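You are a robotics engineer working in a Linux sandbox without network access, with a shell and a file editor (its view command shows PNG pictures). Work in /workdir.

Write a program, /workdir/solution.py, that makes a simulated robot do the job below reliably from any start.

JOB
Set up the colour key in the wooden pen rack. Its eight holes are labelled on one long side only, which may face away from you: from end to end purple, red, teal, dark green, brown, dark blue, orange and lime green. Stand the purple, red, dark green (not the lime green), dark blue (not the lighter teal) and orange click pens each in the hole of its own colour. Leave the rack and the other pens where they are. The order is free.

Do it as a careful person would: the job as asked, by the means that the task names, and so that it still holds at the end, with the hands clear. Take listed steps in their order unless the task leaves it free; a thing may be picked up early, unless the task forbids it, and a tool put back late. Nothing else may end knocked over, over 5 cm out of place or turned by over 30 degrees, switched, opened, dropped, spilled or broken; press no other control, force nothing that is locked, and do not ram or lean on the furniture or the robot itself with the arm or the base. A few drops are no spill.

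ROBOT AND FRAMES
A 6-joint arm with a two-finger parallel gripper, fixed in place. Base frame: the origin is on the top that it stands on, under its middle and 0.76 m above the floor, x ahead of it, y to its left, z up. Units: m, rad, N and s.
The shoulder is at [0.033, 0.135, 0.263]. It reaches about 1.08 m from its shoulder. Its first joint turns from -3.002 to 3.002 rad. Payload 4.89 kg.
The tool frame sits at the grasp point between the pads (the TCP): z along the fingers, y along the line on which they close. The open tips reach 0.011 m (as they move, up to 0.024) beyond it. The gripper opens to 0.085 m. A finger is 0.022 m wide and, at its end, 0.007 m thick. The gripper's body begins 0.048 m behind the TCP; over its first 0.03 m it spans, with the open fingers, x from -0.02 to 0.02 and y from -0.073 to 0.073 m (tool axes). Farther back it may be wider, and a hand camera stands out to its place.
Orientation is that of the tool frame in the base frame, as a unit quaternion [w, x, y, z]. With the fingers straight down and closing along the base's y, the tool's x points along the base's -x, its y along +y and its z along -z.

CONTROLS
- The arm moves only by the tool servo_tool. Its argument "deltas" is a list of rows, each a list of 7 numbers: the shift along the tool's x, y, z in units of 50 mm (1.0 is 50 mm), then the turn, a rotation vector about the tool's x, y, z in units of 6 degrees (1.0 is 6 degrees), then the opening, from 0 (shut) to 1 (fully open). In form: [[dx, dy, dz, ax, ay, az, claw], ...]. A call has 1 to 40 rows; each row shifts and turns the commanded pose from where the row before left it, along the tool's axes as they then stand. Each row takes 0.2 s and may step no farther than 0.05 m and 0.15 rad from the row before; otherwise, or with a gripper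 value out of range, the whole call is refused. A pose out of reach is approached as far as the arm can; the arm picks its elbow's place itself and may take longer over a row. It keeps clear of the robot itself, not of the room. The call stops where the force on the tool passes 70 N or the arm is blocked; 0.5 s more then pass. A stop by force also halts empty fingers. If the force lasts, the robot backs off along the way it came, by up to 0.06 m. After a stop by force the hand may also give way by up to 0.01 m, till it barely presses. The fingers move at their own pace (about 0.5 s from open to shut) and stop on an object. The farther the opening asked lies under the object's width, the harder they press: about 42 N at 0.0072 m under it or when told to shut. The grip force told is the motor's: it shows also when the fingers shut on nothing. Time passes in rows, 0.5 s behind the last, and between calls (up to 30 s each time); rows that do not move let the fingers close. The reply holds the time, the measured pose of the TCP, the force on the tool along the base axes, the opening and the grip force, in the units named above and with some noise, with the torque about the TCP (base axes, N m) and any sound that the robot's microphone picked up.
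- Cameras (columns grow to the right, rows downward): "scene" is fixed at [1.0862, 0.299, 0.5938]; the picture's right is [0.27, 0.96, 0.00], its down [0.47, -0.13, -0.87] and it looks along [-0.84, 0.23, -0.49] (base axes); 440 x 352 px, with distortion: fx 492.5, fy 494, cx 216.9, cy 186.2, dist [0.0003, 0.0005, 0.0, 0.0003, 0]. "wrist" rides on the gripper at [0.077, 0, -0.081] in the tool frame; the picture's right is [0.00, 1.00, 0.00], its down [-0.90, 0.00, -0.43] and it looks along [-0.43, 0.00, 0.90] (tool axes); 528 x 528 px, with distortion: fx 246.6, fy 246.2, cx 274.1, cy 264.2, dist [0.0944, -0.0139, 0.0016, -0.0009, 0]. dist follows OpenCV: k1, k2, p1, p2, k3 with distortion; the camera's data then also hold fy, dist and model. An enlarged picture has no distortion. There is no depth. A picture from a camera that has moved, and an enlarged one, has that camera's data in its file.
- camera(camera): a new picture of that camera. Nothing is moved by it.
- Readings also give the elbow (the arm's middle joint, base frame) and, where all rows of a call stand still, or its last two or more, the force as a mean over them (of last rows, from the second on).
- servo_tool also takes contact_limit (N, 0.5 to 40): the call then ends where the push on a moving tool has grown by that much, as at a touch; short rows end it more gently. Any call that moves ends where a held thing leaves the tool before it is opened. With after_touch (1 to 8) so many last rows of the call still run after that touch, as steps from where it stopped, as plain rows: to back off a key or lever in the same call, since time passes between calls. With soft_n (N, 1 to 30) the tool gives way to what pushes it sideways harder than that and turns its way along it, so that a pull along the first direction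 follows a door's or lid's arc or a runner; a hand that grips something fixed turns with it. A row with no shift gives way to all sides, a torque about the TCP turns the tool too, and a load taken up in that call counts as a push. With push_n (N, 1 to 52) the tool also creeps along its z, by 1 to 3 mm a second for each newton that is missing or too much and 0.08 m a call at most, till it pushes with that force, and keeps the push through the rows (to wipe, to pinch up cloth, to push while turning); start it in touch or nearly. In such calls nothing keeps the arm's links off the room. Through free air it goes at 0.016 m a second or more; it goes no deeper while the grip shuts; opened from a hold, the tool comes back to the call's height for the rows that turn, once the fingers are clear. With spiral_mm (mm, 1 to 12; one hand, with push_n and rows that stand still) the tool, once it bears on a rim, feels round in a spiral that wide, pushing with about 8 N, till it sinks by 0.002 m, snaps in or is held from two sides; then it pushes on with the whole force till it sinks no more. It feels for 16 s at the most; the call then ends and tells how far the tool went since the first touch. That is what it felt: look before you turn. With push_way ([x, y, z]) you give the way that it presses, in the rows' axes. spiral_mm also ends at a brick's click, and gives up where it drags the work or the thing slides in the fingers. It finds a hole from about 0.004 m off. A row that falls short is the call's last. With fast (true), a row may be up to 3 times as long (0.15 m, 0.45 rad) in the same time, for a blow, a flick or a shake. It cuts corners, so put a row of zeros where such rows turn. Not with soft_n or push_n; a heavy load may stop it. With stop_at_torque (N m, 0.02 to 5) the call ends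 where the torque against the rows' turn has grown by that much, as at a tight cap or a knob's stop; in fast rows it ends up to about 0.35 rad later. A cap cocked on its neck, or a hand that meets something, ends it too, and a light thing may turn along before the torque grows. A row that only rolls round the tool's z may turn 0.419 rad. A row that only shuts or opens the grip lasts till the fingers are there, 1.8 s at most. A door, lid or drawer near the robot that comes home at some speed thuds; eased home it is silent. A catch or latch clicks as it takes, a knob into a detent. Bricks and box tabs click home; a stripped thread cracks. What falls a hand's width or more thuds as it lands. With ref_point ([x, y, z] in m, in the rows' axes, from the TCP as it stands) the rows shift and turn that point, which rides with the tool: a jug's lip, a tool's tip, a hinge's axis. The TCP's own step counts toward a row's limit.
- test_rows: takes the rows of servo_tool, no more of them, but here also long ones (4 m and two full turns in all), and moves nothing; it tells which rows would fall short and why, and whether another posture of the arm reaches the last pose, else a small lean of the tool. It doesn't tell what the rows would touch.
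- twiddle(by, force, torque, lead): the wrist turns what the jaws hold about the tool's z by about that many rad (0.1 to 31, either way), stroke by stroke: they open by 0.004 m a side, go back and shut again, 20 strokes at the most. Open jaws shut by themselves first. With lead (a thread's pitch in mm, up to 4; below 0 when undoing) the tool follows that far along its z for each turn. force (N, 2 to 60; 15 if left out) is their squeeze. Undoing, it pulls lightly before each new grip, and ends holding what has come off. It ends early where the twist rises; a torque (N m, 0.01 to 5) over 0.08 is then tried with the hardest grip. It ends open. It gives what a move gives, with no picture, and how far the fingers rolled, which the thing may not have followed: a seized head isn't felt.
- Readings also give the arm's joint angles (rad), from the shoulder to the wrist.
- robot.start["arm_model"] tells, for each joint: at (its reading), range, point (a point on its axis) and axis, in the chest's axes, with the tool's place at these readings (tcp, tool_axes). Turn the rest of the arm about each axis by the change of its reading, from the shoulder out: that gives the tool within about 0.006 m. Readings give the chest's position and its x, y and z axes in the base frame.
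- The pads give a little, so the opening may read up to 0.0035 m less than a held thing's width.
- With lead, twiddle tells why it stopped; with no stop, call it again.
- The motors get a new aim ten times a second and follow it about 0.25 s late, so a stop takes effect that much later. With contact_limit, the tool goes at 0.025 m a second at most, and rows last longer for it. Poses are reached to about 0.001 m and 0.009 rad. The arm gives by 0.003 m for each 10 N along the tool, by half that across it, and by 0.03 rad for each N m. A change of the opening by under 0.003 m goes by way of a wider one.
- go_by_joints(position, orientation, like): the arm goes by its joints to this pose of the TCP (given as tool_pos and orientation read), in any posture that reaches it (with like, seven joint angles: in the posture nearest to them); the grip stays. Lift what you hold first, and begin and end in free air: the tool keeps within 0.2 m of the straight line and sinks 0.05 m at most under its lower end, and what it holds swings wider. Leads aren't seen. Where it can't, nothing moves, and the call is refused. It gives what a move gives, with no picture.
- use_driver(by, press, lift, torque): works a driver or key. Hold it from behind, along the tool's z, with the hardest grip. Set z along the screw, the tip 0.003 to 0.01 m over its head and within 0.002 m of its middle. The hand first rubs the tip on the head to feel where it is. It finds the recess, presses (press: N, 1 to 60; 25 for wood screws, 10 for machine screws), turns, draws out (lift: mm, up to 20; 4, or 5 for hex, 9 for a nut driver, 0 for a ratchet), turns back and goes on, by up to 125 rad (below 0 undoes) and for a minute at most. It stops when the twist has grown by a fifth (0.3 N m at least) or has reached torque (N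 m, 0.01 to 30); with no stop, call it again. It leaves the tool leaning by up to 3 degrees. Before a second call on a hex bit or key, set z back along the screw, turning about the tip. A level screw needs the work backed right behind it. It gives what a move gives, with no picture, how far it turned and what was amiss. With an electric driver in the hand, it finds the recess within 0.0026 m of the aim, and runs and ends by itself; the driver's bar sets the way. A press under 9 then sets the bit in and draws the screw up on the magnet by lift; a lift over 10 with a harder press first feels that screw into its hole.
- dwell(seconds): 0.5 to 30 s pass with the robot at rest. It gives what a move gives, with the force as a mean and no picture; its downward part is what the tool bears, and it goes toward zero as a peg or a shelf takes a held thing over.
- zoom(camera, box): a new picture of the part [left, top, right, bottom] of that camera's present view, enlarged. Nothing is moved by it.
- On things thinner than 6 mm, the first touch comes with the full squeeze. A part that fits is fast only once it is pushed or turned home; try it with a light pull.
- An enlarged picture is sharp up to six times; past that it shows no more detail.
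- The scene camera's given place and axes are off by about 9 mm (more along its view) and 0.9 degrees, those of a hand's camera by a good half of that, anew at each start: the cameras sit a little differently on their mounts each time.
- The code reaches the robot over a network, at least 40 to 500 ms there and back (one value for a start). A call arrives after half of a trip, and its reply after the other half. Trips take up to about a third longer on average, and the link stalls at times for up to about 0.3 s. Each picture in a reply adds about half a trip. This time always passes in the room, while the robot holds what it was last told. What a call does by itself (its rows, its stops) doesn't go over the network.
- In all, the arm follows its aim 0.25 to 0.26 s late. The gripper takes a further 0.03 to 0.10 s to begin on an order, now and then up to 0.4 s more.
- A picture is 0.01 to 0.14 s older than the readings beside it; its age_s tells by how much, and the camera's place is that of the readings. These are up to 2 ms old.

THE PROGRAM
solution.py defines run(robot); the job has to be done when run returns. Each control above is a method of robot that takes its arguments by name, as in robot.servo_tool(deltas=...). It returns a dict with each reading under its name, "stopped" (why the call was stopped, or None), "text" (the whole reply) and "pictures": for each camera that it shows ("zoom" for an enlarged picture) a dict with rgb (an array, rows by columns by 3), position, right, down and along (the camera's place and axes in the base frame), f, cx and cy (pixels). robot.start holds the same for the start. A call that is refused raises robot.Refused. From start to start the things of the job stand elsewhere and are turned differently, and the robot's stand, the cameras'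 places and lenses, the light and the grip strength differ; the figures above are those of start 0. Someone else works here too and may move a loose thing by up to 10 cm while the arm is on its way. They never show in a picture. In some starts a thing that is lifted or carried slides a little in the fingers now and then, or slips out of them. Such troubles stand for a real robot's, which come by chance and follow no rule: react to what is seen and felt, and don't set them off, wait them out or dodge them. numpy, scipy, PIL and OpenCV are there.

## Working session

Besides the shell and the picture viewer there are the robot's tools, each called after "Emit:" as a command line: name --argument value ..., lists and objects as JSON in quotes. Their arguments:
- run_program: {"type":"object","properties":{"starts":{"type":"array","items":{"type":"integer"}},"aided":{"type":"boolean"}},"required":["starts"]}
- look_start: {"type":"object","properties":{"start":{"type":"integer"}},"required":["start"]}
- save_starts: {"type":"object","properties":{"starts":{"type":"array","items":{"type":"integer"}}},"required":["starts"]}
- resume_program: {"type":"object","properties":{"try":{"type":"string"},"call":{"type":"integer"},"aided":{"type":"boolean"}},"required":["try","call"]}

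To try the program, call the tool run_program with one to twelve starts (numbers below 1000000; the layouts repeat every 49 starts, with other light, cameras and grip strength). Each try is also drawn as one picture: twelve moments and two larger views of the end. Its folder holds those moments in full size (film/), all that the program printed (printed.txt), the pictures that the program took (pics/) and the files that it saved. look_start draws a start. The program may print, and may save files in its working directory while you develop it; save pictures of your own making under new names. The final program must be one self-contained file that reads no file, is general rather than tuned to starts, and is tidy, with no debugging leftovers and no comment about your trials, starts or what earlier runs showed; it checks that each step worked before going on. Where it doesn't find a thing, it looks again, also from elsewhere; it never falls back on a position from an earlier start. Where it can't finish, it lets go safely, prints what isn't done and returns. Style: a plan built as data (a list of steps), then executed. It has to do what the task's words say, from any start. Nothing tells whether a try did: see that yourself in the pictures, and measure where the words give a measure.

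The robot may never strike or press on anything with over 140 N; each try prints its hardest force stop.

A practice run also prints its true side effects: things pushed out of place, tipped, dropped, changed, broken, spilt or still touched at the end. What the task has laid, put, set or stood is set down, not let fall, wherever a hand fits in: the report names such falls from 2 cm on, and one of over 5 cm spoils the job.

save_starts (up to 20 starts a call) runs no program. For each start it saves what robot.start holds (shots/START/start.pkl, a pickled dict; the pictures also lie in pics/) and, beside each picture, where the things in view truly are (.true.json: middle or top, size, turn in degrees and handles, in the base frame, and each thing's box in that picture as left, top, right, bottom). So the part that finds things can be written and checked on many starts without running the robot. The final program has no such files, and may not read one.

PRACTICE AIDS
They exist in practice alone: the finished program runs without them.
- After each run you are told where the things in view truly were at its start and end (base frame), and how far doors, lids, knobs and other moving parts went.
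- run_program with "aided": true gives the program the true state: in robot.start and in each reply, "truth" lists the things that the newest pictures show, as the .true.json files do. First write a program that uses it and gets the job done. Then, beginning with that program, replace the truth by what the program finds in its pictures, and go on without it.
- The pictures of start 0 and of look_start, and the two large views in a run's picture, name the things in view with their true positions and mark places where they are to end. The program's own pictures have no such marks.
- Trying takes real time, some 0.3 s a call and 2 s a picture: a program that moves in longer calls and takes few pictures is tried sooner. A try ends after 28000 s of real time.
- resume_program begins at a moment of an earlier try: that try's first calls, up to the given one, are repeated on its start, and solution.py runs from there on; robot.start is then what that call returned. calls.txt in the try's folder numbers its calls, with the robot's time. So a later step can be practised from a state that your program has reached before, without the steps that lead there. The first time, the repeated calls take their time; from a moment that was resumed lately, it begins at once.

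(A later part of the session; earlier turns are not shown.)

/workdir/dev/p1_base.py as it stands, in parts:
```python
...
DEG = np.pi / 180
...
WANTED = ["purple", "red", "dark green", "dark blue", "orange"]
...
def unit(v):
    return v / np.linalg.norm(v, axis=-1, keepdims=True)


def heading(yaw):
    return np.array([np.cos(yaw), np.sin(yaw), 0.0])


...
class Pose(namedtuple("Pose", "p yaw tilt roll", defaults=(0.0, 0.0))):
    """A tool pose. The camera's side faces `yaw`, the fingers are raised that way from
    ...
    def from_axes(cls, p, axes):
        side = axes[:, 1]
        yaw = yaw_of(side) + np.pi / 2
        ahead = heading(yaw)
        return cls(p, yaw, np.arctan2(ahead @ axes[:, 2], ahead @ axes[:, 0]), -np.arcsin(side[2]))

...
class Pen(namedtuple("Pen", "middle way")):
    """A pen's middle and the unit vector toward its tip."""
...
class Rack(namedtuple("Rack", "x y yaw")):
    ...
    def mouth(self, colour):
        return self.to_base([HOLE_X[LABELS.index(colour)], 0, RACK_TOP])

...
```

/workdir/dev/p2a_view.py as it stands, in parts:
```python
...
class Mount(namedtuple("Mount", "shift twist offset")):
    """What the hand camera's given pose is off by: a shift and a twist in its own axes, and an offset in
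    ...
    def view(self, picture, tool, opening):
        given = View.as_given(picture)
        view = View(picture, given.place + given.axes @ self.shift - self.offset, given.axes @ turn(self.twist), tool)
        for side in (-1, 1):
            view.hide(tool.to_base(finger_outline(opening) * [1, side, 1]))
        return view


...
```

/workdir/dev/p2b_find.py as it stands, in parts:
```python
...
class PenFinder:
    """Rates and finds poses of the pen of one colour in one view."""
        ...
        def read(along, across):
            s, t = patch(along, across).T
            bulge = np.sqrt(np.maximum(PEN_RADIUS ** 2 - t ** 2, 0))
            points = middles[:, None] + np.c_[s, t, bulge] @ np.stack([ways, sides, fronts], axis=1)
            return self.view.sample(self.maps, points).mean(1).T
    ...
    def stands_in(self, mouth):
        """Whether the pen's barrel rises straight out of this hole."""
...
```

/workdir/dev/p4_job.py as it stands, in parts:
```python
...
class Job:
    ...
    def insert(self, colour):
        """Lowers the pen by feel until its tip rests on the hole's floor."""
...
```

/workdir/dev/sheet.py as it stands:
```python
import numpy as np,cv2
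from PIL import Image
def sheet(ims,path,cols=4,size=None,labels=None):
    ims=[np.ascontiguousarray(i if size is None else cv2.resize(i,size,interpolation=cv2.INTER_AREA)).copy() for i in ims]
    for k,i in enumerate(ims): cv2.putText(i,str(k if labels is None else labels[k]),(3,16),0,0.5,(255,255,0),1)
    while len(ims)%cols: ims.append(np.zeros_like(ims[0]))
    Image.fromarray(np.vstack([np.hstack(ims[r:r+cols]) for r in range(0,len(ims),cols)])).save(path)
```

Emit:
run_program --starts '[0,1,3,4,5,8,9,10]' --aided true

```text
start 0: the program ran to its end; ended at 61 s after 16 calls; force stops 0; side effects: none; picture: runs/009_start0/film.png
truly, at the start (base frame, m): orange click pen middle [0.358, 0.804, 0.005], turned -48.0 degrees; orange rack hole top [0.161, 0.575, 0.01], turned 90.0 degrees; blue click pen middle [0.192, 0.687, 0.005], turned 175.0 degrees; blue rack hole top [0.161, 0.549, 0.01], turned 90.0 degrees; green click pen middle [0.217, 0.727, 0.005], turned 180.0 degrees; green rack hole top [0.161, 0.497, 0.01], turned 90.0 degrees; red click pen middle [0.289, 0.579, 0.005], turned -26.0 degrees; red rack hole top [0.161, 0.445, 0.01], turned 90.0 degrees; purple click pen middle [0.408, 0.413, 0.005], turned -170.0 degrees; purple rack hole top [0.161, 0.419, 0.01], turned 90.0 degrees; purple pen clip middle [0.452, 0.42, 0.012], turned to -0.0 degrees (shut 0.0, open 9.0); purple pen button middle [0.471, 0.424, 0.005], slid to -0.0 (shut 0.0, open 0.008); coaster middle [0.319, 0.29, 0.003], turned 90.0 degrees
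truly, at the end (base frame, m): orange click pen middle [0.358, 0.804, 0.005], turned -48.0 degrees; orange rack hole top [0.161, 0.575, 0.01], turned 90.0 degrees; blue click pen middle [0.192, 0.687, 0.005], turned 175.0 degrees; blue rack hole top [0.161, 0.549, 0.01], turned 90.0 degrees; green click pen middle [0.217, 0.727, 0.005], turned 180.0 degrees; green rack hole top [0.161, 0.497, 0.01], turned 90.0 degrees; red click pen middle [0.289, 0.579, 0.005], turned -26.0 degrees; red rack hole top [0.161, 0.445, 0.01], turned 90.0 degrees; purple click pen middle [0.408, 0.413, 0.005], turned -170.0 degrees; purple rack hole top [0.161, 0.419, 0.01], turned 90.0 degrees; orange pen clip middle [0.328, 0.837, 0.012], turned to -0.0 degrees (shut 0.0, open 9.0); orange pen button middle [0.315, 0.851, 0.005], slid to -0.0 (shut 0.0, open 0.008); tabbed bible pages middle [0.299, 0.934, 0.018], turned to -0.0 degrees (shut 0.0, open 180.0); green pen clip middle [0.262, 0.727, 0.012], turned to -0.0 degrees (shut 0.0, open 9.0); green pen button middle [0.278, 0.727, 0.005], slid to 0.0035 (shut 0.0, open 0.008); bible cover middle [0.299, 0.934, 0.008], turned to 0.0 degrees (shut 180.0, open 0.0)
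truly, parts that move: purple pen clip turns from 0 (shut) to 9 (open) degrees: -0 at the start, -0 to -0 on the way, -0 at the end; purple pen button slides from 0 (shut) to 8 (open) mm: -0 at the start, -0 to -0 on the way, -0 at the end; green pen clip turns from 0 (shut) to 9 (open) degrees: -0 at the start, -0 to -0 on the way, -0 at the end; red pen clip turns from 0 (shut) to 9 (open) degrees: -0 at the start, -0 to -0 on the way, -0 at the end; red pen button slides from 0 (shut) to 8 (open) mm: -0 at the start, -0 to -0 on the way, -0 at the end; blue pen clip turns from 0 (shut) to 9 (open) degrees: -0 at the start, -0 to -0 on the way, -0 at the end; blue pen button slides from 0 (shut) to 8 (open) mm: 3.5 at the start, 3.5 to 3.5 on the way, 3.5 at the end; green pen button slides from 0 (shut) to 8 (open) mm: 3.5 at the start, 3.5 to 3.5 on the way, 3.5 at the end
  ~grasp orange (-0.018, 22, 0, 5)
pick_up(orange): a pose is out of the arm's reach
  ~at 61 pic 8 [348.  817.4 199.3] 0.0219
inspect_rack(): there is no free way for the hand
  ~at 61 pic 8 [348.  817.4 199.3] 0.0219
inspect_rack(): there is no free way for the hand
  ~at 61 pic 8 [348.  817.4 199.3] 0.0219
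inspect_rack(): there is no free way for the hand
  ~at 61 pic 8 [348.  817.4 199.3] 0.0219
inspect_rack(): there is no free way for the hand
  ~at 61 pic 8 [348.  817.4 199.3] 0.0219
inspect_rack(): there is no free way for the hand
  ~at 61 pic 8 [348.  817.4 199.3] 0.0219
inspect_rack(): there is no free way for the hand
  ~at 61 pic 8 [348.  817.4 199.3] 0.0219
inspect_rack(): there is no free way for the hand
  ~at 61 pic 8 [348.  817.4 199.3] 0.0219
inspect_rack(): there is no free way for the hand
  ~at 61 pic 8 [348.  817.4 199.3] 0.0219
inspect_rack(): there is no free way for the hand
  ~at 61 pic 8 [348.  817.4 199.3] 0.0219
inspect_rack(): there is no free way for the hand
  ~at 61 pic 8 [348.  817.4 199.3] 0.0219
inspect_rack(): there is no free way for the hand
  ~at 61 pic 8 [348.  817.4 199.3] 0.0219
inspect_rack(): there is no free way for the hand
  ~at 61 pic 8 [348.  817.4 199.3] 0.0219
inspect_rack(): there is no free way for the hand
  ~at 61 pic 8 [348.  817.4 199.3] 0.0219
inspect_rack(): there is no free way for the hand
  ~at 61 pic 8 [348.  817.4 199.3] 0.0219
inspect_rack(): there is no free way for the hand
  ~at 61 pic 8 [348.  817.4 199.3] 0.0219
inspect_rack(): there is no free way for the hand
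  ~at 61 pic 8 [348.  817.4 199.3] 0.0219
inspect_rack(): there is no free way for the hand
  ~at 61 pic 8 [348.  817.4 199.3] 0.0219
inspect_rack(): there is no free way for the hand
  ~at 61 pic 8 [348.  817.4 199.3] 0.0219
inspect_rack(): there is no free way for the hand
  ~at 61 pic 8 [348.  817.4 199.3] 0.0219
inspect_rack(): there is no free way for the hand
  ~at 61 pic 8 [348.  817.4 199.3] 0.0219
inspect_rack(): there is no free way for the hand
  ~at 61 pic 8 [348.  817.4 199.3] 0.0219
inspect_rack(): there is no free way for the hand
  ~at 61 pic 8 [348.  817.4 199.3] 0.0219
give_up(): a pose is out of the arm's reach
  ~at 61 pic 8 [348.  817.4 199.3] 0.0219
Not done: these pens are not in their holes: purple, red, dark green, dark blue, orange.

start 1: the program ran to its end; ended at 323 s after 173 calls; force stops 0; side effects: none; picture: runs/009_start1/film.png
truly, at the start (base frame, m): orange click pen middle [0.238, 0.473, 0.005], turned -80.0 degrees; orange rack hole top [0.162, 0.575, 0.01], turned 90.0 degrees; blue click pen middle [0.384, 0.444, 0.005], turned 31.0 degrees; blue rack hole top [0.162, 0.549, 0.01], turned 90.0 degrees; green click pen middle [0.364, 0.757, 0.005], turned -44.0 degrees; green rack hole top [0.162, 0.497, 0.01], turned 90.0 degrees; red click pen middle [0.383, 0.601, 0.005], turned -41.0 degrees; red rack hole top [0.163, 0.445, 0.01], turned 90.0 degrees; purple click pen middle [0.268, 0.369, 0.005], turned -177.0 degrees; purple rack hole top [0.163, 0.419, 0.01], turned 90.0 degrees; blue pen clip middle [0.345, 0.421, 0.012], turned to -0.0 degrees (shut 0.0, open 9.0); purple pen clip middle [0.313, 0.371, 0.012], turned to -0.0 degrees (shut 0.0, open 9.0); purple pen button middle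 [0.332, 0.372, 0.005], slid to -0.0 (shut 0.0, open 0.008); orange pen clip middle [0.23, 0.517, 0.012], turned to -0.0 degrees (shut 0.0, open 9.0); coaster middle [0.32, 0.29, 0.003], turned 90.0 degrees; orange pen button middle [0.226, 0.536, 0.005], slid to -0.0 (shut 0.0, open 0.008)
truly, at the end (base frame, m): orange click pen middle [0.165, 0.576, 0.077], turned 0.0 degrees; orange rack hole top [0.163, 0.575, 0.01], turned 90.0 degrees; blue click pen middle [0.165, 0.546, 0.08], turned 94.0 degrees; blue rack hole top [0.163, 0.549, 0.01], turned 90.0 degrees; green click pen middle [0.161, 0.494, 0.08], turned 46.0 degrees; green rack hole top [0.164, 0.497, 0.01], turned 90.0 degrees; red click pen middle [0.166, 0.444, 0.077], turned 173.0 degrees; red rack hole top [0.164, 0.445, 0.01], turned 90.0 degrees; purple click pen middle [0.165, 0.419, 0.077], turned 33.0 degrees; purple rack hole top [0.164, 0.419, 0.01], turned 90.0 degrees; orange pen clip middle [0.172, 0.575, 0.122], turned to -0.0 degrees (shut 0.0, open 9.0); orange pen button middle [0.165, 0.576, 0.141], slid to -0.0 (shut 0.0, open 0.008); blue pen clip middle [0.171, 0.539, 0.124], turned to -0.0 degrees (shut 0.0, open 9.0); blue pen button middle [0.165, 0.543, 0.14], slid to 0.0035 (shut 0.0, open 0.008); green pen clip middle [0.166, 0.492, 0.125], turned to -0.0 degrees (shut 0.0, open 9.0); green pen button middle [0.158, 0.491, 0.14], slid to 0.0035 (shut 0.0, open 0.008)
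truly, parts that move: blue pen clip turns from 0 (shut) to 9 (open) degrees: -0 at the start, -0 to -0 on the way, -0 at the end; purple pen clip turns from 0 (shut) to 9 (open) degrees: -0 at the start, -0 to -0 on the way, -0 at the end; purple pen button slides from 0 (shut) to 8 (open) mm: -0 at the start, -0 to -0 on the way, -0 at the end; orange pen clip turns from 0 (shut) to 9 (open) degrees: -0 at the start, -0 to -0 on the way, -0 at the end; orange pen button slides from 0 (shut) to 8 (open) mm: -0 at the start, -0 to -0 on the way, -0 at the end; red pen clip turns from 0 (shut) to 9 (open) degrees: -0 at the start, -0 to -0 on the way, -0 at the end; red pen button slides from 0 (shut) to 8 (open) mm: -0 at the start, -0 to -0 on the way, -0 at the end; blue pen button slides from 0 (shut) to 8 (open) mm: 3.5 at the start, 3.5 to 3.5 on the way, 3.5 at the end
  ~grasp orange (-0.012, 22, -5, 0)
  ~moved red click pen ['let_go', 'purple'] 306 [162. 444.  77.] [166. 444.  77.]
All five pens stand in their holes.

start 3: the program ran to its end; ended at 394 s after 172 calls; force stops 0; side effects: none; picture: runs/009_start3/film.png
truly, at the start (base frame, m): orange click pen middle [0.418, 0.71, 0.005], turned 24.0 degrees; orange rack hole top [0.162, 0.575, 0.01], turned 90.0 degrees; blue click pen middle [0.238, 0.65, 0.005], turned -170.0 degrees; blue rack hole top [0.162, 0.549, 0.01], turned 90.0 degrees; green click pen middle [0.373, 0.808, 0.005], turned 139.0 degrees; green rack hole top [0.162, 0.497, 0.01], turned 90.0 degrees; red click pen middle [0.391, 0.425, 0.005], turned 5.0 degrees; red rack hole top [0.163, 0.445, 0.01], turned 90.0 degrees; purple click pen middle [0.361, 0.521, 0.005], turned 133.0 degrees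; purple rack hole top [0.163, 0.419, 0.01], turned 90.0 degrees; pen rack middle [0.162, 0.51, 0.029], turned 90.0 degrees; blue pen clip middle [0.282, 0.658, 0.012], turned to -0.0 degrees (shut 0.0, open 9.0); lime green pen clip middle [0.16, 0.72, 0.012], turned to -0.0 degrees (shut 0.0, open 9.0); lime green pen button middle [0.16, 0.701, 0.005], slid to -0.0 (shut 0.0, open 0.008); ruler middle [0.088, 0.55, 0.002], turned 89.0 degrees; lime green click pen middle [0.16, 0.765, 0.005], turned 90.0 degrees
truly, at the end (base frame, m): orange click pen middle [0.16, 0.575, 0.077], turned 0.0 degrees; orange rack hole top [0.162, 0.575, 0.01], turned 90.0 degrees; blue click pen middle [0.165, 0.553, 0.08], turned -104.0 degrees; blue rack hole top [0.162, 0.549, 0.01], turned 90.0 degrees; green click pen middle [0.164, 0.5, 0.08], turned -90.0 degrees; green rack hole top [0.162, 0.497, 0.01], turned 90.0 degrees; red click pen middle [0.164, 0.444, 0.077], turned 175.0 degrees; red rack hole top [0.162, 0.445, 0.01], turned 90.0 degrees; purple click pen middle [0.163, 0.421, 0.077], turned -69.0 degrees; purple rack hole top [0.163, 0.419, 0.01], turned 90.0 degrees; blue pen clip middle [0.171, 0.552, 0.124], turned to -0.0 degrees (shut 0.0, open 9.0); blue pen button middle [0.166, 0.558, 0.14], slid to 0.0035 (shut 0.0, open 0.008); orange pen clip middle [0.164, 0.575, 0.122], turned to -0.0 degrees (shut 0.0, open 9.0); orange pen button middle [0.156, 0.575, 0.141], slid to -0.0 (shut 0.0, open 0.008); green pen clip middle [0.171, 0.503, 0.124], turned to -0.0 degrees (shut 0.0, open 9.0); green pen button middle [0.164, 0.504, 0.14], slid to 0.0035 (shut 0.0, open 0.008)
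truly, parts that move: blue pen clip turns from 0 (shut) to 9 (open) degrees: -0 at the start, -0 to -0 on the way, -0 at the end; lime green pen clip turns from 0 (shut) to 9 (open) degrees: -0 at the start, -0 to -0 on the way, -0 at the end; lime green pen button slides from 0 (shut) to 8 (open) mm: -0 at the start, -0 to -0 on the way, -0 at the end; purple pen clip turns from 0 (shut) to 9 (open) degrees: -0 at the start, -0 to -0 on the way, -0 at the end; red pen clip turns from 0 (shut) to 9 (open) degrees: -0 at the start, -0 to -0 on the way, -0 at the end; red pen button slides from 0 (shut) to 8 (open) mm: -0 at the start, -0 to -0 on the way, -0 at the end; orange pen clip turns from 0 (shut) to 9 (open) degrees: -0 at the start, -0 to -0 on the way, -0 at the end; purple pen button slides from 0 (shut) to 8 (open) mm: -0 at the start, -0 to -0 on the way, -0 at the end
All five pens stand in their holes.

start 4: the program ran to its end; ended at 508 s after 219 calls; force stops 0; side effects: none; picture: runs/009_start4/film.png
truly, at the start (base frame, m): orange click pen middle [0.3, 0.619, 0.005], turned 146.0 degrees; orange rack hole top [0.162, 0.575, 0.01], turned 90.0 degrees; blue click pen middle [0.281, 0.415, 0.005], turned -6.0 degrees; blue rack hole top [0.162, 0.549, 0.01], turned 90.0 degrees; green click pen middle [0.268, 0.746, 0.005], turned -89.0 degrees; green rack hole top [0.162, 0.497, 0.01], turned 90.0 degrees; red click pen middle [0.43, 0.443, 0.005], turned 154.0 degrees; red rack hole top [0.163, 0.445, 0.01], turned 90.0 degrees; purple click pen middle [0.153, 0.364, 0.005], turned -178.0 degrees; purple rack hole top [0.163, 0.419, 0.01], turned 90.0 degrees; blue pen clip middle [0.237, 0.419, 0.012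], turned to -0.0 degrees (shut 0.0, open 9.0); purple pen clip middle [0.198, 0.365, 0.012], turned to -0.0 degrees (shut 0.0, open 9.0); purple pen button middle [0.217, 0.366, 0.005], slid to -0.0 (shut 0.0, open 0.008); blue pen button middle [0.221, 0.421, 0.005], slid to 0.0035 (shut 0.0, open 0.008); coaster middle [0.32, 0.29, 0.003], turned 90.0 degrees; pen rack middle [0.162, 0.51, 0.029], turned 90.0 degrees
truly, at the end (base frame, m): orange click pen middle [0.165, 0.574, 0.077], turned 167.0 degrees; orange rack hole top [0.162, 0.575, 0.01], turned 90.0 degrees; blue click pen middle [0.159, 0.546, 0.08], turned 35.0 degrees; blue rack hole top [0.162, 0.549, 0.01], turned 90.0 degrees; green click pen middle [0.165, 0.496, 0.08], turned -177.0 degrees; green rack hole top [0.162, 0.497, 0.01], turned 90.0 degrees; red click pen middle [0.165, 0.444, 0.077], turned 166.0 degrees; red rack hole top [0.163, 0.445, 0.01], turned 90.0 degrees; purple click pen middle [0.162, 0.418, 0.077], turned 69.0 degrees; purple rack hole top [0.163, 0.419, 0.01], turned 90.0 degrees; orange pen clip middle [0.174, 0.573, 0.121], turned to -0.0 degrees (shut 0.0, open 9.0); orange pen button middle [0.168, 0.573, 0.141], slid to -0.0 (shut 0.0, open 0.008); blue pen clip middle [0.162, 0.539, 0.124], turned to -0.0 degrees (shut 0.0, open 9.0); green pen clip middle [0.174, 0.496, 0.124], turned to -0.0 degrees (shut 0.0, open 9.0); blue pen button middle [0.156, 0.544, 0.14], slid to 0.0035 (shut 0.0, open 0.008); green pen button middle [0.167, 0.497, 0.14], slid to 0.0035 (shut 0.0, open 0.008)
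truly, parts that move: blue pen clip turns from 0 (shut) to 9 (open) degrees: -0 at the start, -0 to -0 on the way, -0 at the end; purple pen clip turns from 0 (shut) to 9 (open) degrees: -0 at the start, -0 to -0 on the way, -0 at the end; purple pen button slides from 0 (shut) to 8 (open) mm: -0 at the start, -0 to -0 on the way, -0 at the end; blue pen button slides from 0 (shut) to 8 (open) mm: 3.5 at the start, 3.5 to 3.5 on the way, 3.5 at the end; orange pen clip turns from 0 (shut) to 9 (open) degrees: -0 at the start, -0 to -0 on the way, -0 at the end; orange pen button slides from 0 (shut) to 8 (open) mm: -0 at the start, -0 to -0 on the way, -0 at the end; red pen clip turns from 0 (shut) to 9 (open) degrees: -0 at the start, -0 to -0 on the way, -0 at the end; green pen clip turns from 0 (shut) to 9 (open) degrees: -0 at the start, -0 to -0 on the way, -0 at the end
  ~grasp purple (-0.05, 0, 11, 0)
make_handy(purple): the pen is not between the fingers
  ~at 73 pic 9 [202.9 368.7  43.7] 0.0218
find_pen(purple): there is no free way for the hand
  ~at 86 pic 11 [368.2 539.4 368. ] 0.0851
  ~grasp purple (-0.05, 0, 11, 0)
make_handy(purple): the pen is not between the fingers
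  ~at 119 pic 14 [202.7 369.1  43.5] 0.022
  ~grasp dark green (-0.018, 22, 0, 0)
find_pen(purple): there is no free way for the hand
  ~at 373 pic 40 [366.9 540.1 368. ] 0.0853
  ~grasp purple (-0.05, 45, 6, 0)
  ~moved purple click pen ['make_handy', 'purple'] 435 [153. 364.   5.] [326. 413.   5.]
All five pens stand in their holes.

start 5: the program ran to its end; ended at 116 s after 46 calls; force stops 0; side effects: none; picture: runs/009_start5/film.png
truly, at the start (base frame, m): orange click pen middle [0.433, 0.724, 0.005], turned 98.0 degrees; orange rack hole top [0.162, 0.575, 0.01], turned 90.0 degrees; blue click pen middle [0.228, 0.571, 0.005], turned -87.0 degrees; blue rack hole top [0.162, 0.549, 0.01], turned 90.0 degrees; green click pen middle [0.26, 0.782, 0.005], turned -90.0 degrees; green rack hole top [0.162, 0.497, 0.01], turned 90.0 degrees; red click pen middle [0.334, 0.566, 0.005], turned 8.0 degrees; red rack hole top [0.163, 0.445, 0.01], turned 90.0 degrees; purple click pen middle [0.344, 0.403, 0.005], turned 145.0 degrees; purple rack hole top [0.163, 0.419, 0.01], turned 90.0 degrees; pen rack middle [0.162, 0.51, 0.029], turned 90.0 degrees; blue pen clip middle [0.226, 0.615, 0.012], turned to -0.0 degrees (shut 0.0, open 9.0); red pen clip middle [0.29, 0.559, 0.012], turned to -0.0 degrees (shut 0.0, open 9.0); red pen button middle [0.271, 0.556, 0.005], slid to -0.0 (shut 0.0, open 0.008); ruler middle [0.088, 0.55, 0.002], turned 89.0 degrees; lime green pen button middle [0.16, 0.701, 0.005], slid to -0.0 (shut 0.0, open 0.008)
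truly, at the end (base frame, m): orange click pen middle [0.433, 0.724, 0.005], turned 98.0 degrees; orange rack hole top [0.161, 0.575, 0.01], turned 90.0 degrees; blue click pen middle [0.165, 0.547, 0.079], turned 164.0 degrees; blue rack hole top [0.161, 0.549, 0.01], turned 90.0 degrees; green click pen middle [0.26, 0.782, 0.005], turned -90.0 degrees; green rack hole top [0.162, 0.497, 0.01], turned 90.0 degrees; red click pen middle [0.334, 0.566, 0.005], turned 8.0 degrees; red rack hole top [0.162, 0.445, 0.01], turned 90.0 degrees; purple click pen middle [0.344, 0.403, 0.005], turned 145.0 degrees; purple rack hole top [0.162, 0.419, 0.01], turned 90.0 degrees; green pen clip middle [0.26, 0.826, 0.012], turned to -0.0 degrees (shut 0.0, open 9.0); green pen button middle [0.26, 0.842, 0.005], slid to 0.0035 (shut 0.0, open 0.008); lime green click pen middle [0.16, 0.765, 0.005], turned 90.0 degrees; lime green pen clip middle [0.16, 0.72, 0.012], turned to -0.0 degrees (shut 0.0, open 9.0); lime green pen button middle [0.16, 0.701, 0.005], slid to -0.0 (shut 0.0, open 0.008); tabbed bible pages middle [0.301, 0.934, 0.018], turned to -0.0 degrees (shut 0.0, open 180.0)
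truly, parts that move: blue pen clip turns from 0 (shut) to 9 (open) degrees: -0 at the start, -0 to -0 on the way, -0 at the end; red pen clip turns from 0 (shut) to 9 (open) degrees: -0 at the start, -0 to -0 on the way, -0 at the end; red pen button slides from 0 (shut) to 8 (open) mm: -0 at the start, -0 to -0 on the way, -0 at the end; lime green pen button slides from 0 (shut) to 8 (open) mm: -0 at the start, -0 to -0 on the way, -0 at the end; orange pen clip turns from 0 (shut) to 9 (open) degrees: -0 at the start, -0 to -0 on the way, -0 at the end; orange pen button slides from 0 (shut) to 8 (open) mm: -0 at the start, -0 to -0 on the way, -0 at the end; blue pen button slides from 0 (shut) to 8 (open) mm: 3.5 at the start, 3.5 to 3.5 on the way, 3.5 at the end; green pen clip turns from 0 (shut) to 9 (open) degrees: -0 at the start, -0 to -0 on the way, -0 at the end
  ~grasp dark blue (-0.018, 30, -5, -10)
find_pen(dark green): the hand cannot get at the pen
  ~at 116 pic 14 [257.4 786.7 200.6] 0.0847
inspect_rack(): the rack does not show
  ~at 116 pic 14 [257.4 786.7 200.6] 0.0847
inspect_rack(): the rack does not show
  ~at 116 pic 14 [257.4 786.7 200.6] 0.0847
inspect_rack(): the rack does not show
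  ~at 116 pic 14 [257.4 786.7 200.6] 0.0847
inspect_rack(): the rack does not show
  ~at 116 pic 14 [257.4 786.7 200.6] 0.0847
inspect_rack(): the rack does not show
  ~at 116 pic 14 [257.4 786.7 200.6] 0.0847
inspect_rack(): the rack does not show
  ~at 116 pic 14 [257.4 786.7 200.6] 0.0847
inspect_rack(): the rack does not show
  ~at 116 pic 14 [257.4 786.7 200.6] 0.0847
inspect_rack(): the rack does not show
  ~at 116 pic 14 [257.4 786.7 200.6] 0.0847
inspect_rack(): the rack does not show
  ~at 116 pic 14 [257.4 786.7 200.6] 0.0847
inspect_rack(): the rack does not show
  ~at 116 pic 14 [257.4 786.7 200.6] 0.0847
inspect_rack(): the rack does not show
  ~at 116 pic 14 [257.4 786.7 200.6] 0.0847
inspect_rack(): the rack does not show
  ~at 116 pic 14 [257.4 786.7 200.6] 0.0847
inspect_rack(): the rack does not show
  ~at 116 pic 14 [257.4 786.7 200.6] 0.0847
inspect_rack(): the rack does not show
  ~at 116 pic 14 [257.4 786.7 200.6] 0.0847
inspect_rack(): the rack does not show
  ~at 116 pic 14 [257.4 786.7 200.6] 0.0847
inspect_rack(): the rack does not show
  ~at 116 pic 14 [257.4 786.7 200.6] 0.0847
inspect_rack(): the rack does not show
  ~at 116 pic 14 [257.4 786.7 200.6] 0.0847
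inspect_rack(): the rack does not show
  ~at 116 pic 14 [257.4 786.7 200.6] 0.0847
inspect_rack(): the rack does not show
  ~at 116 pic 14 [257.4 786.7 200.6] 0.0847
inspect_rack(): the rack does not show
  ~at 116 pic 14 [257.4 786.7 200.6] 0.0847
inspect_rack(): the rack does not show
  ~at 116 pic 14 [257.4 786.7 200.6] 0.0847
inspect_rack(): the rack does not show
  ~at 116 pic 14 [257.4 786.7 200.6] 0.0847
give_up(): a pose is out of the arm's reach
  ~at 116 pic 14 [257.4 786.7 200.6] 0.0847
Not done: these pens are not in their holes: purple, red, dark green, orange.

start 8: the program ran to its end; ended at 665 s after 300 calls; force stops 0; side effects: none; picture: runs/009_start8/film.png
truly, at the start (base frame, m): orange click pen middle [0.256, 0.669, 0.005], turned 155.0 degrees; orange rack hole top [0.162, 0.575, 0.01], turned 90.0 degrees; blue click pen middle [0.421, 0.74, 0.005], turned 36.0 degrees; blue rack hole top [0.162, 0.549, 0.01], turned 90.0 degrees; green click pen middle [0.214, 0.742, 0.005], turned 179.0 degrees; green rack hole top [0.162, 0.497, 0.01], turned 90.0 degrees; red click pen middle [0.372, 0.577, 0.005], turned -12.0 degrees; red rack hole top [0.163, 0.445, 0.01], turned 90.0 degrees; purple click pen middle [0.435, 0.398, 0.005], turned -77.0 degrees; purple rack hole top [0.163, 0.419, 0.01], turned 90.0 degrees; red pen clip middle [0.328, 0.586, 0.012], turned to -0.0 degrees (shut 0.0, open 9.0); red pen button middle [0.31, 0.59, 0.005], slid to -0.0 (shut 0.0, open 0.008); orange pen clip middle [0.296, 0.65, 0.012], turned to -0.0 degrees (shut 0.0, open 9.0); orange pen button middle [0.314, 0.642, 0.005], slid to -0.0 (shut 0.0, open 0.008); pen rack middle [0.162, 0.51, 0.029], turned 90.0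 degrees; green pen clip middle [0.259, 0.741, 0.012], turned to -0.0 degrees (shut 0.0, open 9.0)
truly, at the end (base frame, m): orange click pen middle [0.159, 0.578, 0.077], turned -26.0 degrees; orange rack hole top [0.162, 0.575, 0.01], turned 90.0 degrees; blue click pen middle [0.165, 0.546, 0.08], turned 121.0 degrees; blue rack hole top [0.162, 0.549, 0.01], turned 90.0 degrees; green click pen middle [0.165, 0.498, 0.08], turned -166.0 degrees; green rack hole top [0.162, 0.497, 0.01], turned 90.0 degrees; red click pen middle [0.16, 0.447, 0.077], turned -15.0 degrees; red rack hole top [0.162, 0.445, 0.01], turned 90.0 degrees; purple click pen middle [0.16, 0.422, 0.077], turned -54.0 degrees; purple rack hole top [0.163, 0.419, 0.01], turned 90.0 degrees; blue pen clip middle [0.173, 0.538, 0.124], turned to -0.0 degrees (shut 0.0, open 9.0); blue pen button middle [0.168, 0.541, 0.14], slid to 0.0035 (shut 0.0, open 0.008); orange pen clip middle [0.164, 0.579, 0.122], turned to -0.0 degrees (shut 0.0, open 9.0); orange pen button middle [0.155, 0.58, 0.141], slid to -0.0 (shut 0.0, open 0.008); green pen clip middle [0.174, 0.499, 0.124], turned to -0.0 degrees (shut 0.0, open 9.0); green pen button middle [0.168, 0.499, 0.14], slid to 0.0035 (shut 0.0, open 0.008)
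truly, parts that move: red pen clip turns from 0 (shut) to 9 (open) degrees: -0 at the start, -0 to -0 on the way, -0 at the end; red pen button slides from 0 (shut) to 8 (open) mm: -0 at the start, -0 to -0 on the way, -0 at the end; orange pen clip turns from 0 (shut) to 9 (open) degrees: -0 at the start, -0 to -0 on the way, -0 at the end; orange pen button slides from 0 (shut) to 8 (open) mm: -0 at the start, -0 to -0 on the way, -0 at the end; green pen clip turns from 0 (shut) to 9 (open) degrees: -0 at the start, -0 to -0 on the way, -0 at the end; purple pen clip turns from 0 (shut) to 9 (open) degrees: -0 at the start, -0 to -0 on the way, -0 at the end; purple pen button slides from 0 (shut) to 8 (open) mm: -0 at the start, -0 to -0 on the way, -0 at the end; blue pen clip turns from 0 (shut) to 9 (open) degrees: -0 at the start, -0 to -0 on the way, -0 at the end
inspect_rack(): a pen is no longer in its hole
  ~at 346 pic 40 [381.8 433.2 168.1] 0.0853
find_pen(dark blue): the pen does not show anywhere
  ~at 388 pic 54 [228.2 512.8 208.9] 0.0853
find_pen(dark blue): the pen does not show anywhere
  ~at 430 pic 68 [228.8 512.1 207.2] 0.0853
find_pen(dark blue): the pen does not show anywhere
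  ~at 471 pic 82 [228.9 512.6 207.9] 0.0853
find_pen(dark blue): the pen does not show anywhere
  ~at 513 pic 96 [229.2 512.6 208.1] 0.0853
find_pen(dark blue): the pen does not show anywhere
  ~at 555 pic 110 [228.4 512.7 207.6] 0.0853
find_pen(dark blue): the pen does not show anywhere
  ~at 597 pic 124 [229.2 511.6 208.2] 0.0853
find_pen(dark blue): the pen does not show anywhere
  ~at 639 pic 138 [228.  512.4 207.8] 0.0853
Not done: these pens are not in their holes: dark blue.

start 9: the program ran to its end; ended at 320 s after 160 calls; force stops 0; side effects: none; picture: runs/009_start9/film.png
truly, at the start (base frame, m): orange click pen middle [0.338, 0.555, 0.005], turned -65.0 degrees; orange rack hole top [0.162, 0.575, 0.01], turned 90.0 degrees; blue click pen middle [0.311, 0.777, 0.005], turned 4.0 degrees; blue rack hole top [0.162, 0.549, 0.01], turned 90.0 degrees; green click pen middle [0.253, 0.676, 0.005], turned 74.0 degrees; green rack hole top [0.162, 0.497, 0.01], turned 90.0 degrees; red click pen middle [0.331, 0.435, 0.005], turned -20.0 degrees; red rack hole top [0.163, 0.445, 0.01], turned 90.0 degrees; purple click pen middle [0.391, 0.367, 0.005], turned -165.0 degrees; purple rack hole top [0.163, 0.419, 0.01], turned 90.0 degrees; pen tin lid middle [0.001, 0.54, 0.026], turned to -0.0 degrees (shut 0.0, open 115.0); pen tin middle [0.0, 0.54, 0.012], turned 90.0 degrees; ruler middle [0.088, 0.55, 0.002], turned 89.0 degrees; pen rack middle [0.162, 0.51, 0.029], turned 90.0 degrees; lime green pen button middle [0.16, 0.701, 0.005], slid to -0.0 (shut 0.0, open 0.008); lime green pen clip middle [0.16, 0.72, 0.012], turned to -0.0 degrees (shut 0.0, open 9.0)
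truly, at the end (base frame, m): orange click pen middle [0.159, 0.572, 0.077], turned 47.0 degrees; orange rack hole top [0.162, 0.575, 0.01], turned 90.0 degrees; blue click pen middle [0.163, 0.547, 0.08], turned 76.0 degrees; blue rack hole top [0.162, 0.549, 0.01], turned 90.0 degrees; green click pen middle [0.165, 0.494, 0.08], turned 109.0 degrees; green rack hole top [0.162, 0.497, 0.01], turned 90.0 degrees; red click pen middle [0.165, 0.448, 0.077], turned -126.0 degrees; red rack hole top [0.163, 0.445, 0.01], turned 90.0 degrees; purple click pen middle [0.163, 0.422, 0.077], turned -94.0 degrees; purple rack hole top [0.163, 0.419, 0.01], turned 90.0 degrees; blue pen clip middle [0.168, 0.54, 0.124], turned to -0.0 degrees (shut 0.0, open 9.0); orange pen clip middle [0.163, 0.568, 0.122], turned to -0.0 degrees (shut 0.0, open 9.0); blue pen button middle [0.162, 0.544, 0.14], slid to 0.0035 (shut 0.0, open 0.008); orange pen button middle [0.154, 0.566, 0.14], slid to -0.0 (shut 0.0, open 0.008); green pen clip middle [0.173, 0.491, 0.124], turned to -0.0 degrees (shut 0.0, open 9.0); green pen button middle [0.166, 0.49, 0.14], slid to 0.0035 (shut 0.0, open 0.008)
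truly, parts that move: pen tin lid turns from 0 (shut) to 115 (open) degrees: -0 at the start, -0 to -0 on the way, -0 at the end; lime green pen button slides from 0 (shut) to 8 (open) mm: -0 at the start, -0 to -0 on the way, -0 at the end; lime green pen clip turns from 0 (shut) to 9 (open) degrees: -0 at the start, -0 to -0 on the way, -0 at the end; orange pen clip turns from 0 (shut) to 9 (open) degrees: -0 at the start, -0 to -0 on the way, -0 at the end; red pen clip turns from 0 (shut) to 9 (open) degrees: -0 at the start, -0 to -0 on the way, -0 at the end; orange pen button slides from 0 (shut) to 8 (open) mm: -0 at the start, -0 to -0 on the way, -0 at the end; red pen button slides from 0 (shut) to 8 (open) mm: -0 at the start, -0 to -0 on the way, -0 at the end; green pen clip turns from 0 (shut) to 9 (open) degrees: -0 at the start, -0 to -0 on the way, -0 at the end
All five pens stand in their holes.

start 10: the program ran to its end; ended at 377 s after 186 calls; force stops 0; side effects: none; picture: runs/009_start10/film.png
truly, at the start (base frame, m): orange click pen middle [0.257, 0.709, 0.005], turned 69.0 degrees; orange rack hole top [0.162, 0.575, 0.01], turned 90.0 degrees; blue click pen middle [0.407, 0.424, 0.005], turned 177.0 degrees; blue rack hole top [0.162, 0.549, 0.01], turned 90.0 degrees; green click pen middle [0.372, 0.79, 0.005], turned -143.0 degrees; green rack hole top [0.162, 0.497, 0.01], turned 90.0 degrees; red click pen middle [0.393, 0.623, 0.005], turned -65.0 degrees; red rack hole top [0.163, 0.445, 0.01], turned 90.0 degrees; purple click pen middle [0.313, 0.371, 0.005], turned -22.0 degrees; purple rack hole top [0.163, 0.419, 0.01], turned 90.0 degrees; coaster middle [0.32, 0.29, 0.003], turned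 90.0 degrees; notepad middle [0.305, 0.145, 0.003], turned 87.0 degrees; purple pen clip middle [0.272, 0.388, 0.012], turned to -0.0 degrees (shut 0.0, open 9.0); blue pen clip middle [0.452, 0.422, 0.012], turned to -0.0 degrees (shut 0.0, open 9.0); purple pen button middle [0.254, 0.395, 0.005], slid to -0.0 (shut 0.0, open 0.008); yellow pencil middle [0.311, 0.035, 0.003], turned -177.0 degrees
truly, at the end (base frame, m): orange click pen middle [0.159, 0.579, 0.077], turned -61.0 degrees; orange rack hole top [0.162, 0.575, 0.01], turned 90.0 degrees; blue click pen middle [0.165, 0.547, 0.08], turned 148.0 degrees; blue rack hole top [0.162, 0.549, 0.01], turned 90.0 degrees; green click pen middle [0.166, 0.502, 0.079], turned -127.0 degrees; green rack hole top [0.162, 0.497, 0.01], turned 90.0 degrees; red click pen middle [0.159, 0.449, 0.077], turned -49.0 degrees; red rack hole top [0.162, 0.445, 0.01], turned 90.0 degrees; purple click pen middle [0.165, 0.418, 0.077], turned -176.0 degrees; purple rack hole top [0.162, 0.419, 0.01], turned 90.0 degrees; green pen clip middle [0.178, 0.507, 0.122], turned to -0.0 degrees (shut 0.0, open 9.0); green pen button middle [0.172, 0.51, 0.139], slid to 0.0035 (shut 0.0, open 0.008); blue pen clip middle [0.173, 0.543, 0.124], turned to -0.0 degrees (shut 0.0, open 9.0); blue pen button middle [0.167, 0.546, 0.14], slid to 0.0035 (shut 0.0, open 0.008); red pen clip middle [0.164, 0.452, 0.122], turned to -0.0 degrees (shut 0.0, open 9.0); red pen button middle [0.155, 0.453, 0.141], slid to -0.0 (shut 0.0, open 0.008)
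truly, parts that move: purple pen clip turns from 0 (shut) to 9 (open) degrees: -0 at the start, -0 to -0 on the way, -0 at the end; blue pen clip turns from 0 (shut) to 9 (open) degrees: -0 at the start, -0 to -0 on the way, -0 at the end; purple pen button slides from 0 (shut) to 8 (open) mm: -0 at the start, -0 to -0 on the way, -0 at the end; red pen clip turns from 0 (shut) to 9 (open) degrees: -0 at the start, -0 to -0 on the way, -0 at the end; orange pen clip turns from 0 (shut) to 9 (open) degrees: -0 at the start, -0 to -0 on the way, -0 at the end; blue pen button slides from 0 (shut) to 8 (open) mm: 3.5 at the start, 3.5 to 3.5 on the way, 3.5 at the end; red pen button slides from 0 (shut) to 8 (open) mm: -0 at the start, -0 to -0 on the way, -0 at the end; orange pen button slides from 0 (shut) to 8 (open) mm: -0 at the start, -0 to -0 on the way, -0 at the end
  ~grasp dark green (0.0, 0, 0, 0)
  ~moved green click pen ['make_handy', 'dark green'] 92 [372. 790.   5.] [433. 745.   5.]
  ~grasp orange (-0.018, 30, 0, 5)
pick_up(orange): the fingers meet something above the desk top
  ~at 161 pic 17 [252.3 695.1  41.9] 0.0223
  ~moved green click pen ['inspect_rack', ''] 170 [165. 496.  80.] [166. 501.  79.]
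  ~grasp orange (-0.018, 30, 0, 5)
All five pens stand in their holes.
```

```bash
cd /workdir; grep -n "" runs/009_start10/calls.txt | sed -n 68,80p | cut -c1-220; cat > dev/h.py <<'EOF'
import sys,pickle,time,glob,os; sys.path.insert(0,'dev')
from sheet import sheet
for f in sorted(glob.glob('dev/p[0-9]*.py')): exec(compile(open(f).read(),f,'exec'))
np.set_printoptions(precision=2,suppress=True,linewidth=170)
TN={'purple':'purple','red':'red','dark green':'green','dark blue':'blue','orange':'orange','lime green':'lime green','teal':'teal'}
def tool(c):
    w,x,y,z=c['state']['orientation']; return Pose.from_axes(np.array(c['state']['tool_pos']),Rotation.from_quat([x,y,z,w]).as_matrix())
def load(d): return pickle.load(open(d+'/log.pkl','rb'))
RUNS=[d for d in sorted(glob.glob('runs/*')) if d[5:8]>='008' and os.path.exists(d+'/log.pkl')]
def views(d,pick=lambda i,c: True):
    L=load(d); m=Mount(*L[-1]['mount'])
    for i,c in enumerate(L):
        if not pick(i,c): continue
        v=m.view(c['pic'],tool(c),c['state']['opening']); v.tag,_,v.col=c['tag'].partition(' '); v.T={t['name']:t for t in c['truth']}; v.opening=c['state']['opening']; v.run=d[14:]; v.c=c; v.i=i
        v.rack=c['rack'] and Rack(*c['rack'])
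        yield v
def tpen(v,col):
    t=v.T[TN[col]+' click pen']; b=v.T.get(TN[col]+' pen button')
    return Pen(np.array(t['centre']),unit(np.array(b['axis'])) if b else heading(t['yaw']*DEG))
def show(d,idx,path='dev/a.png',cols=4,size=(380,380)):
    L=load(d); sheet([L[i]['pic']['rgb'] for i in idx],path,cols,size,['%d %s'%(i,L[i]['tag']) for i in idx])
class Fake:
    def __init__(s,n): s.start=pickle.load(open('shots/%d/start.pkl'%n,'rb'))
EOF
cat > dev/t7.py <<'EOF'
exec(open('dev/h.py').read())
L=load('runs/009_start8'); M=load('runs/009_start4')
sheet([L[i]['pic']['rgb'] for i in (38,39,40)]+[M[9]['pic']['rgb']],'dev/a.png',4,(400,400))
for d in RUNS:
    out=[]
    for v in views(d,lambda i,c: c['tag'].startswith(('inspect','let_go')) and i<50):
        for col in WANTED:
            if TN[col]+' click pen' not in v.T or (v.tag=='let_go' and col!=v.col): continue
            F=PenFinder(v,col); F.stands_in(v.rack.mouth(col)); up=v.T[TN[col]+' click pen']['centre'][2]>0.05
            if (up and F.last<0.8) or (not up and F.last>0.3): out.append('%d %s %s %d %.2f'%(v.i,v.tag[:3],col,up,F.last))
    print(d,*out,sep=' | ')
print(np.array(Fake(0).start['arm_model']['range']))
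EOF
python3 dev/t7.py
```

```text
68:68 168.3 s servo_tool
69:69 169.8 s servo_tool
70:70 169.9 s zoom
71:71 177.6 s servo_tool
72:72 177.6 s zoom
73:73 179.7 s servo_tool
74:74 181.9 s servo_tool
75:75 183.4 s servo_tool
76:76 184.8 s servo_tool
77:77 184.8 s zoom
78:78 186.3 s servo_tool
79:79 188.0 s servo_tool
80:80 189.4 s servo_tool
runs/008_start11 | 21 let dark blue 1 0.76 | 40 ins purple 1 0.62 | 40 ins red 1 0.54 | 40 ins dark green 1 0.39 | 40 ins dark blue 1 0.21 | 41 ins purple 1 0.67 | 41 ins red 1 0.74 | 41 ins dark green 1 0.54 | 41 ins dark blue 1 0.45 | 42 ins red 1 0.71 | 42 ins dark green 1 0.70 | 42 ins dark blue 1 0.52
runs/009_start0
runs/009_start1 | 38 ins purple 1 0.78 | 38 ins red 1 0.40 | 38 ins dark green 1 0.64 | 38 ins dark blue 1 0.38 | 39 ins red 1 0.67 | 39 ins dark blue 1 0.58
runs/009_start10 | 18 ins dark green 1 0.65 | 18 ins orange 0 0.35 | 43 ins red 1 0.53 | 43 ins dark green 1 0.60 | 43 ins dark blue 1 0.59
runs/009_start3 | 38 ins purple 1 0.53 | 38 ins red 1 0.57 | 38 ins dark green 1 0.55 | 38 ins dark blue 1 0.35 | 39 ins purple 1 0.59 | 39 ins red 1 0.77 | 39 ins dark green 1 0.66 | 39 ins dark blue 1 0.51
runs/009_start4 | 41 ins red 1 0.48 | 41 ins dark green 1 0.49 | 41 ins dark blue 1 0.40 | 42 ins red 1 0.66 | 42 ins dark green 1 0.69 | 42 ins dark blue 1 0.54
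runs/009_start5
runs/009_start8 | 38 ins purple 1 0.51 | 38 ins red 1 0.54 | 38 ins dark green 1 0.48 | 38 ins dark blue 1 0.26 | 39 ins purple 1 0.56 | 39 ins red 1 0.68 | 39 ins dark green 1 0.66 | 39 ins dark blue 1 0.50 | 40 ins red 1 0.76 | 40 ins dark green 1 0.73 | 40 ins dark blue 1 0.42 | 41 ins purple 1 0.49 | 41 ins red 1 0.52 | 41 ins dark green 1 0.48 | 41 ins dark blue 1 0.25 | 42 ins purple 1 0.59 | 42 ins red 1 0.69 | 42 ins dark green 1 0.64 | 42 ins dark blue 1 0.49
runs/009_start9 | 38 ins red 1 0.48 | 38 ins dark green 1 0.70 | 38 ins dark blue 1 0.50 | 39 ins red 1 0.68 | 39 ins dark blue 1 0.61
[[-2.97  2.97]
 [-1.66  1.95]
 [ 0.    0.  ]
 [ 0.03  2.86]
 [-1.15  4.76]
 [-2.97  2.97]
 [-3.05  3.05]]
```

View /workdir/dev/a.png

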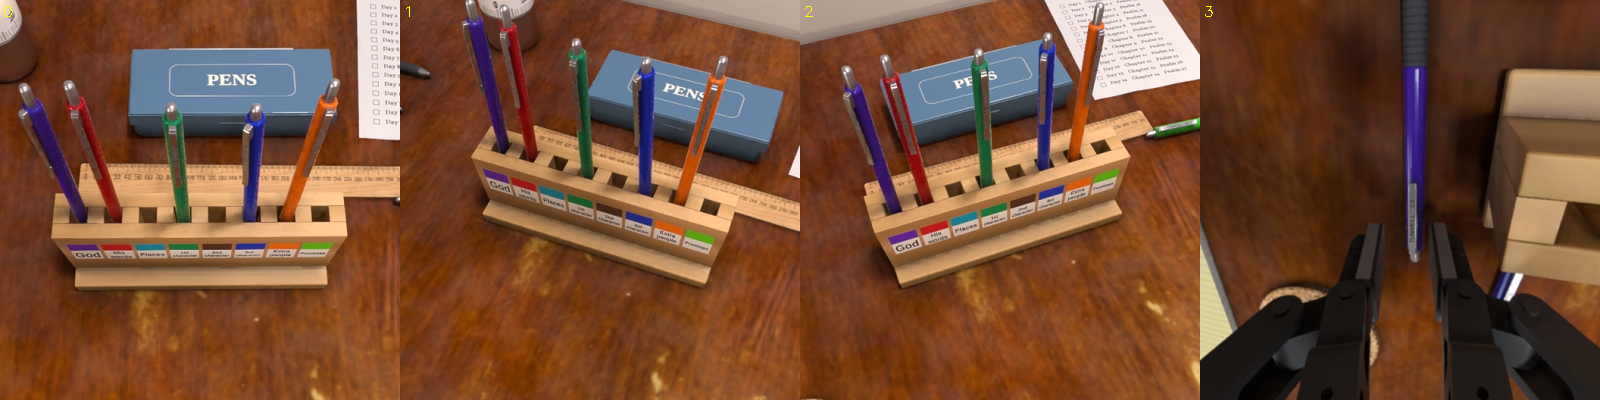

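```bash
cd /workdir; sed -n 58,68p runs/009_start10/calls.txt; cat > dev/t7.py <<'EOF'
exec(open('dev/h.py').read())
show('runs/009_start10',[16,17,19,20],size=(400,400))
L=load('runs/009_start10')
for i in (17,20): print(L[i]['state']['tool_pos'],L[i]['state']['time'],L[i]['state']['force'],L[i]['state']['joint angles'])
EOF
python3 dev/t7.py
```

```text
58 149.2 s servo_tool
59 150.8 s servo_tool
60 150.8 s zoom
61 152.9 s servo_tool
62 155.1 s servo_tool
63 156.6 s servo_tool
64 158.0 s servo_tool
65 158.0 s zoom
66 159.5 s servo_tool
67 161.1 s servo_tool
68 168.3 s servo_tool
[0.2507, 0.6901, 0.0421] 158.0 [-0.1, 0.0, 0.4] [1.079, 0.827, 0.0, 1.838, 3.18, 1.471, 2.964]
[0.2498, 0.6904, 0.0419] 184.8 [0.4, 0.1, -0.2] [1.08, 0.827, 0.0, 1.836, 3.175, 1.473, 2.965]
```

View /workdir/dev/a.png

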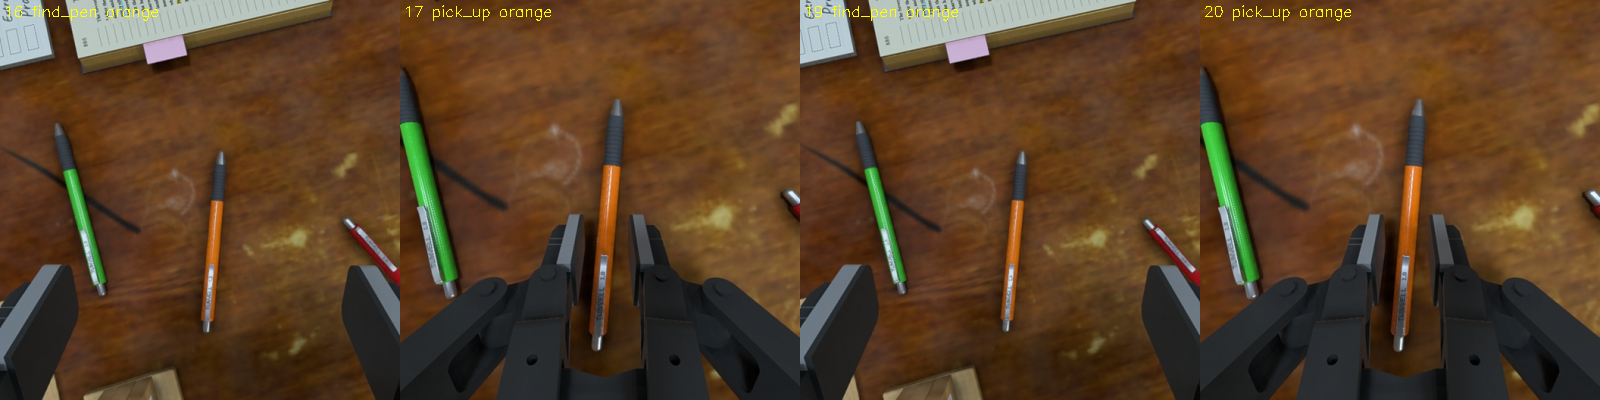

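```bash
cd /workdir; cat > solution.py <<'EOF'
def run(robot):
    print(robot.start['text'][:700]); print(robot.start['stopped'])
EOF
```

```text
(no output)
```

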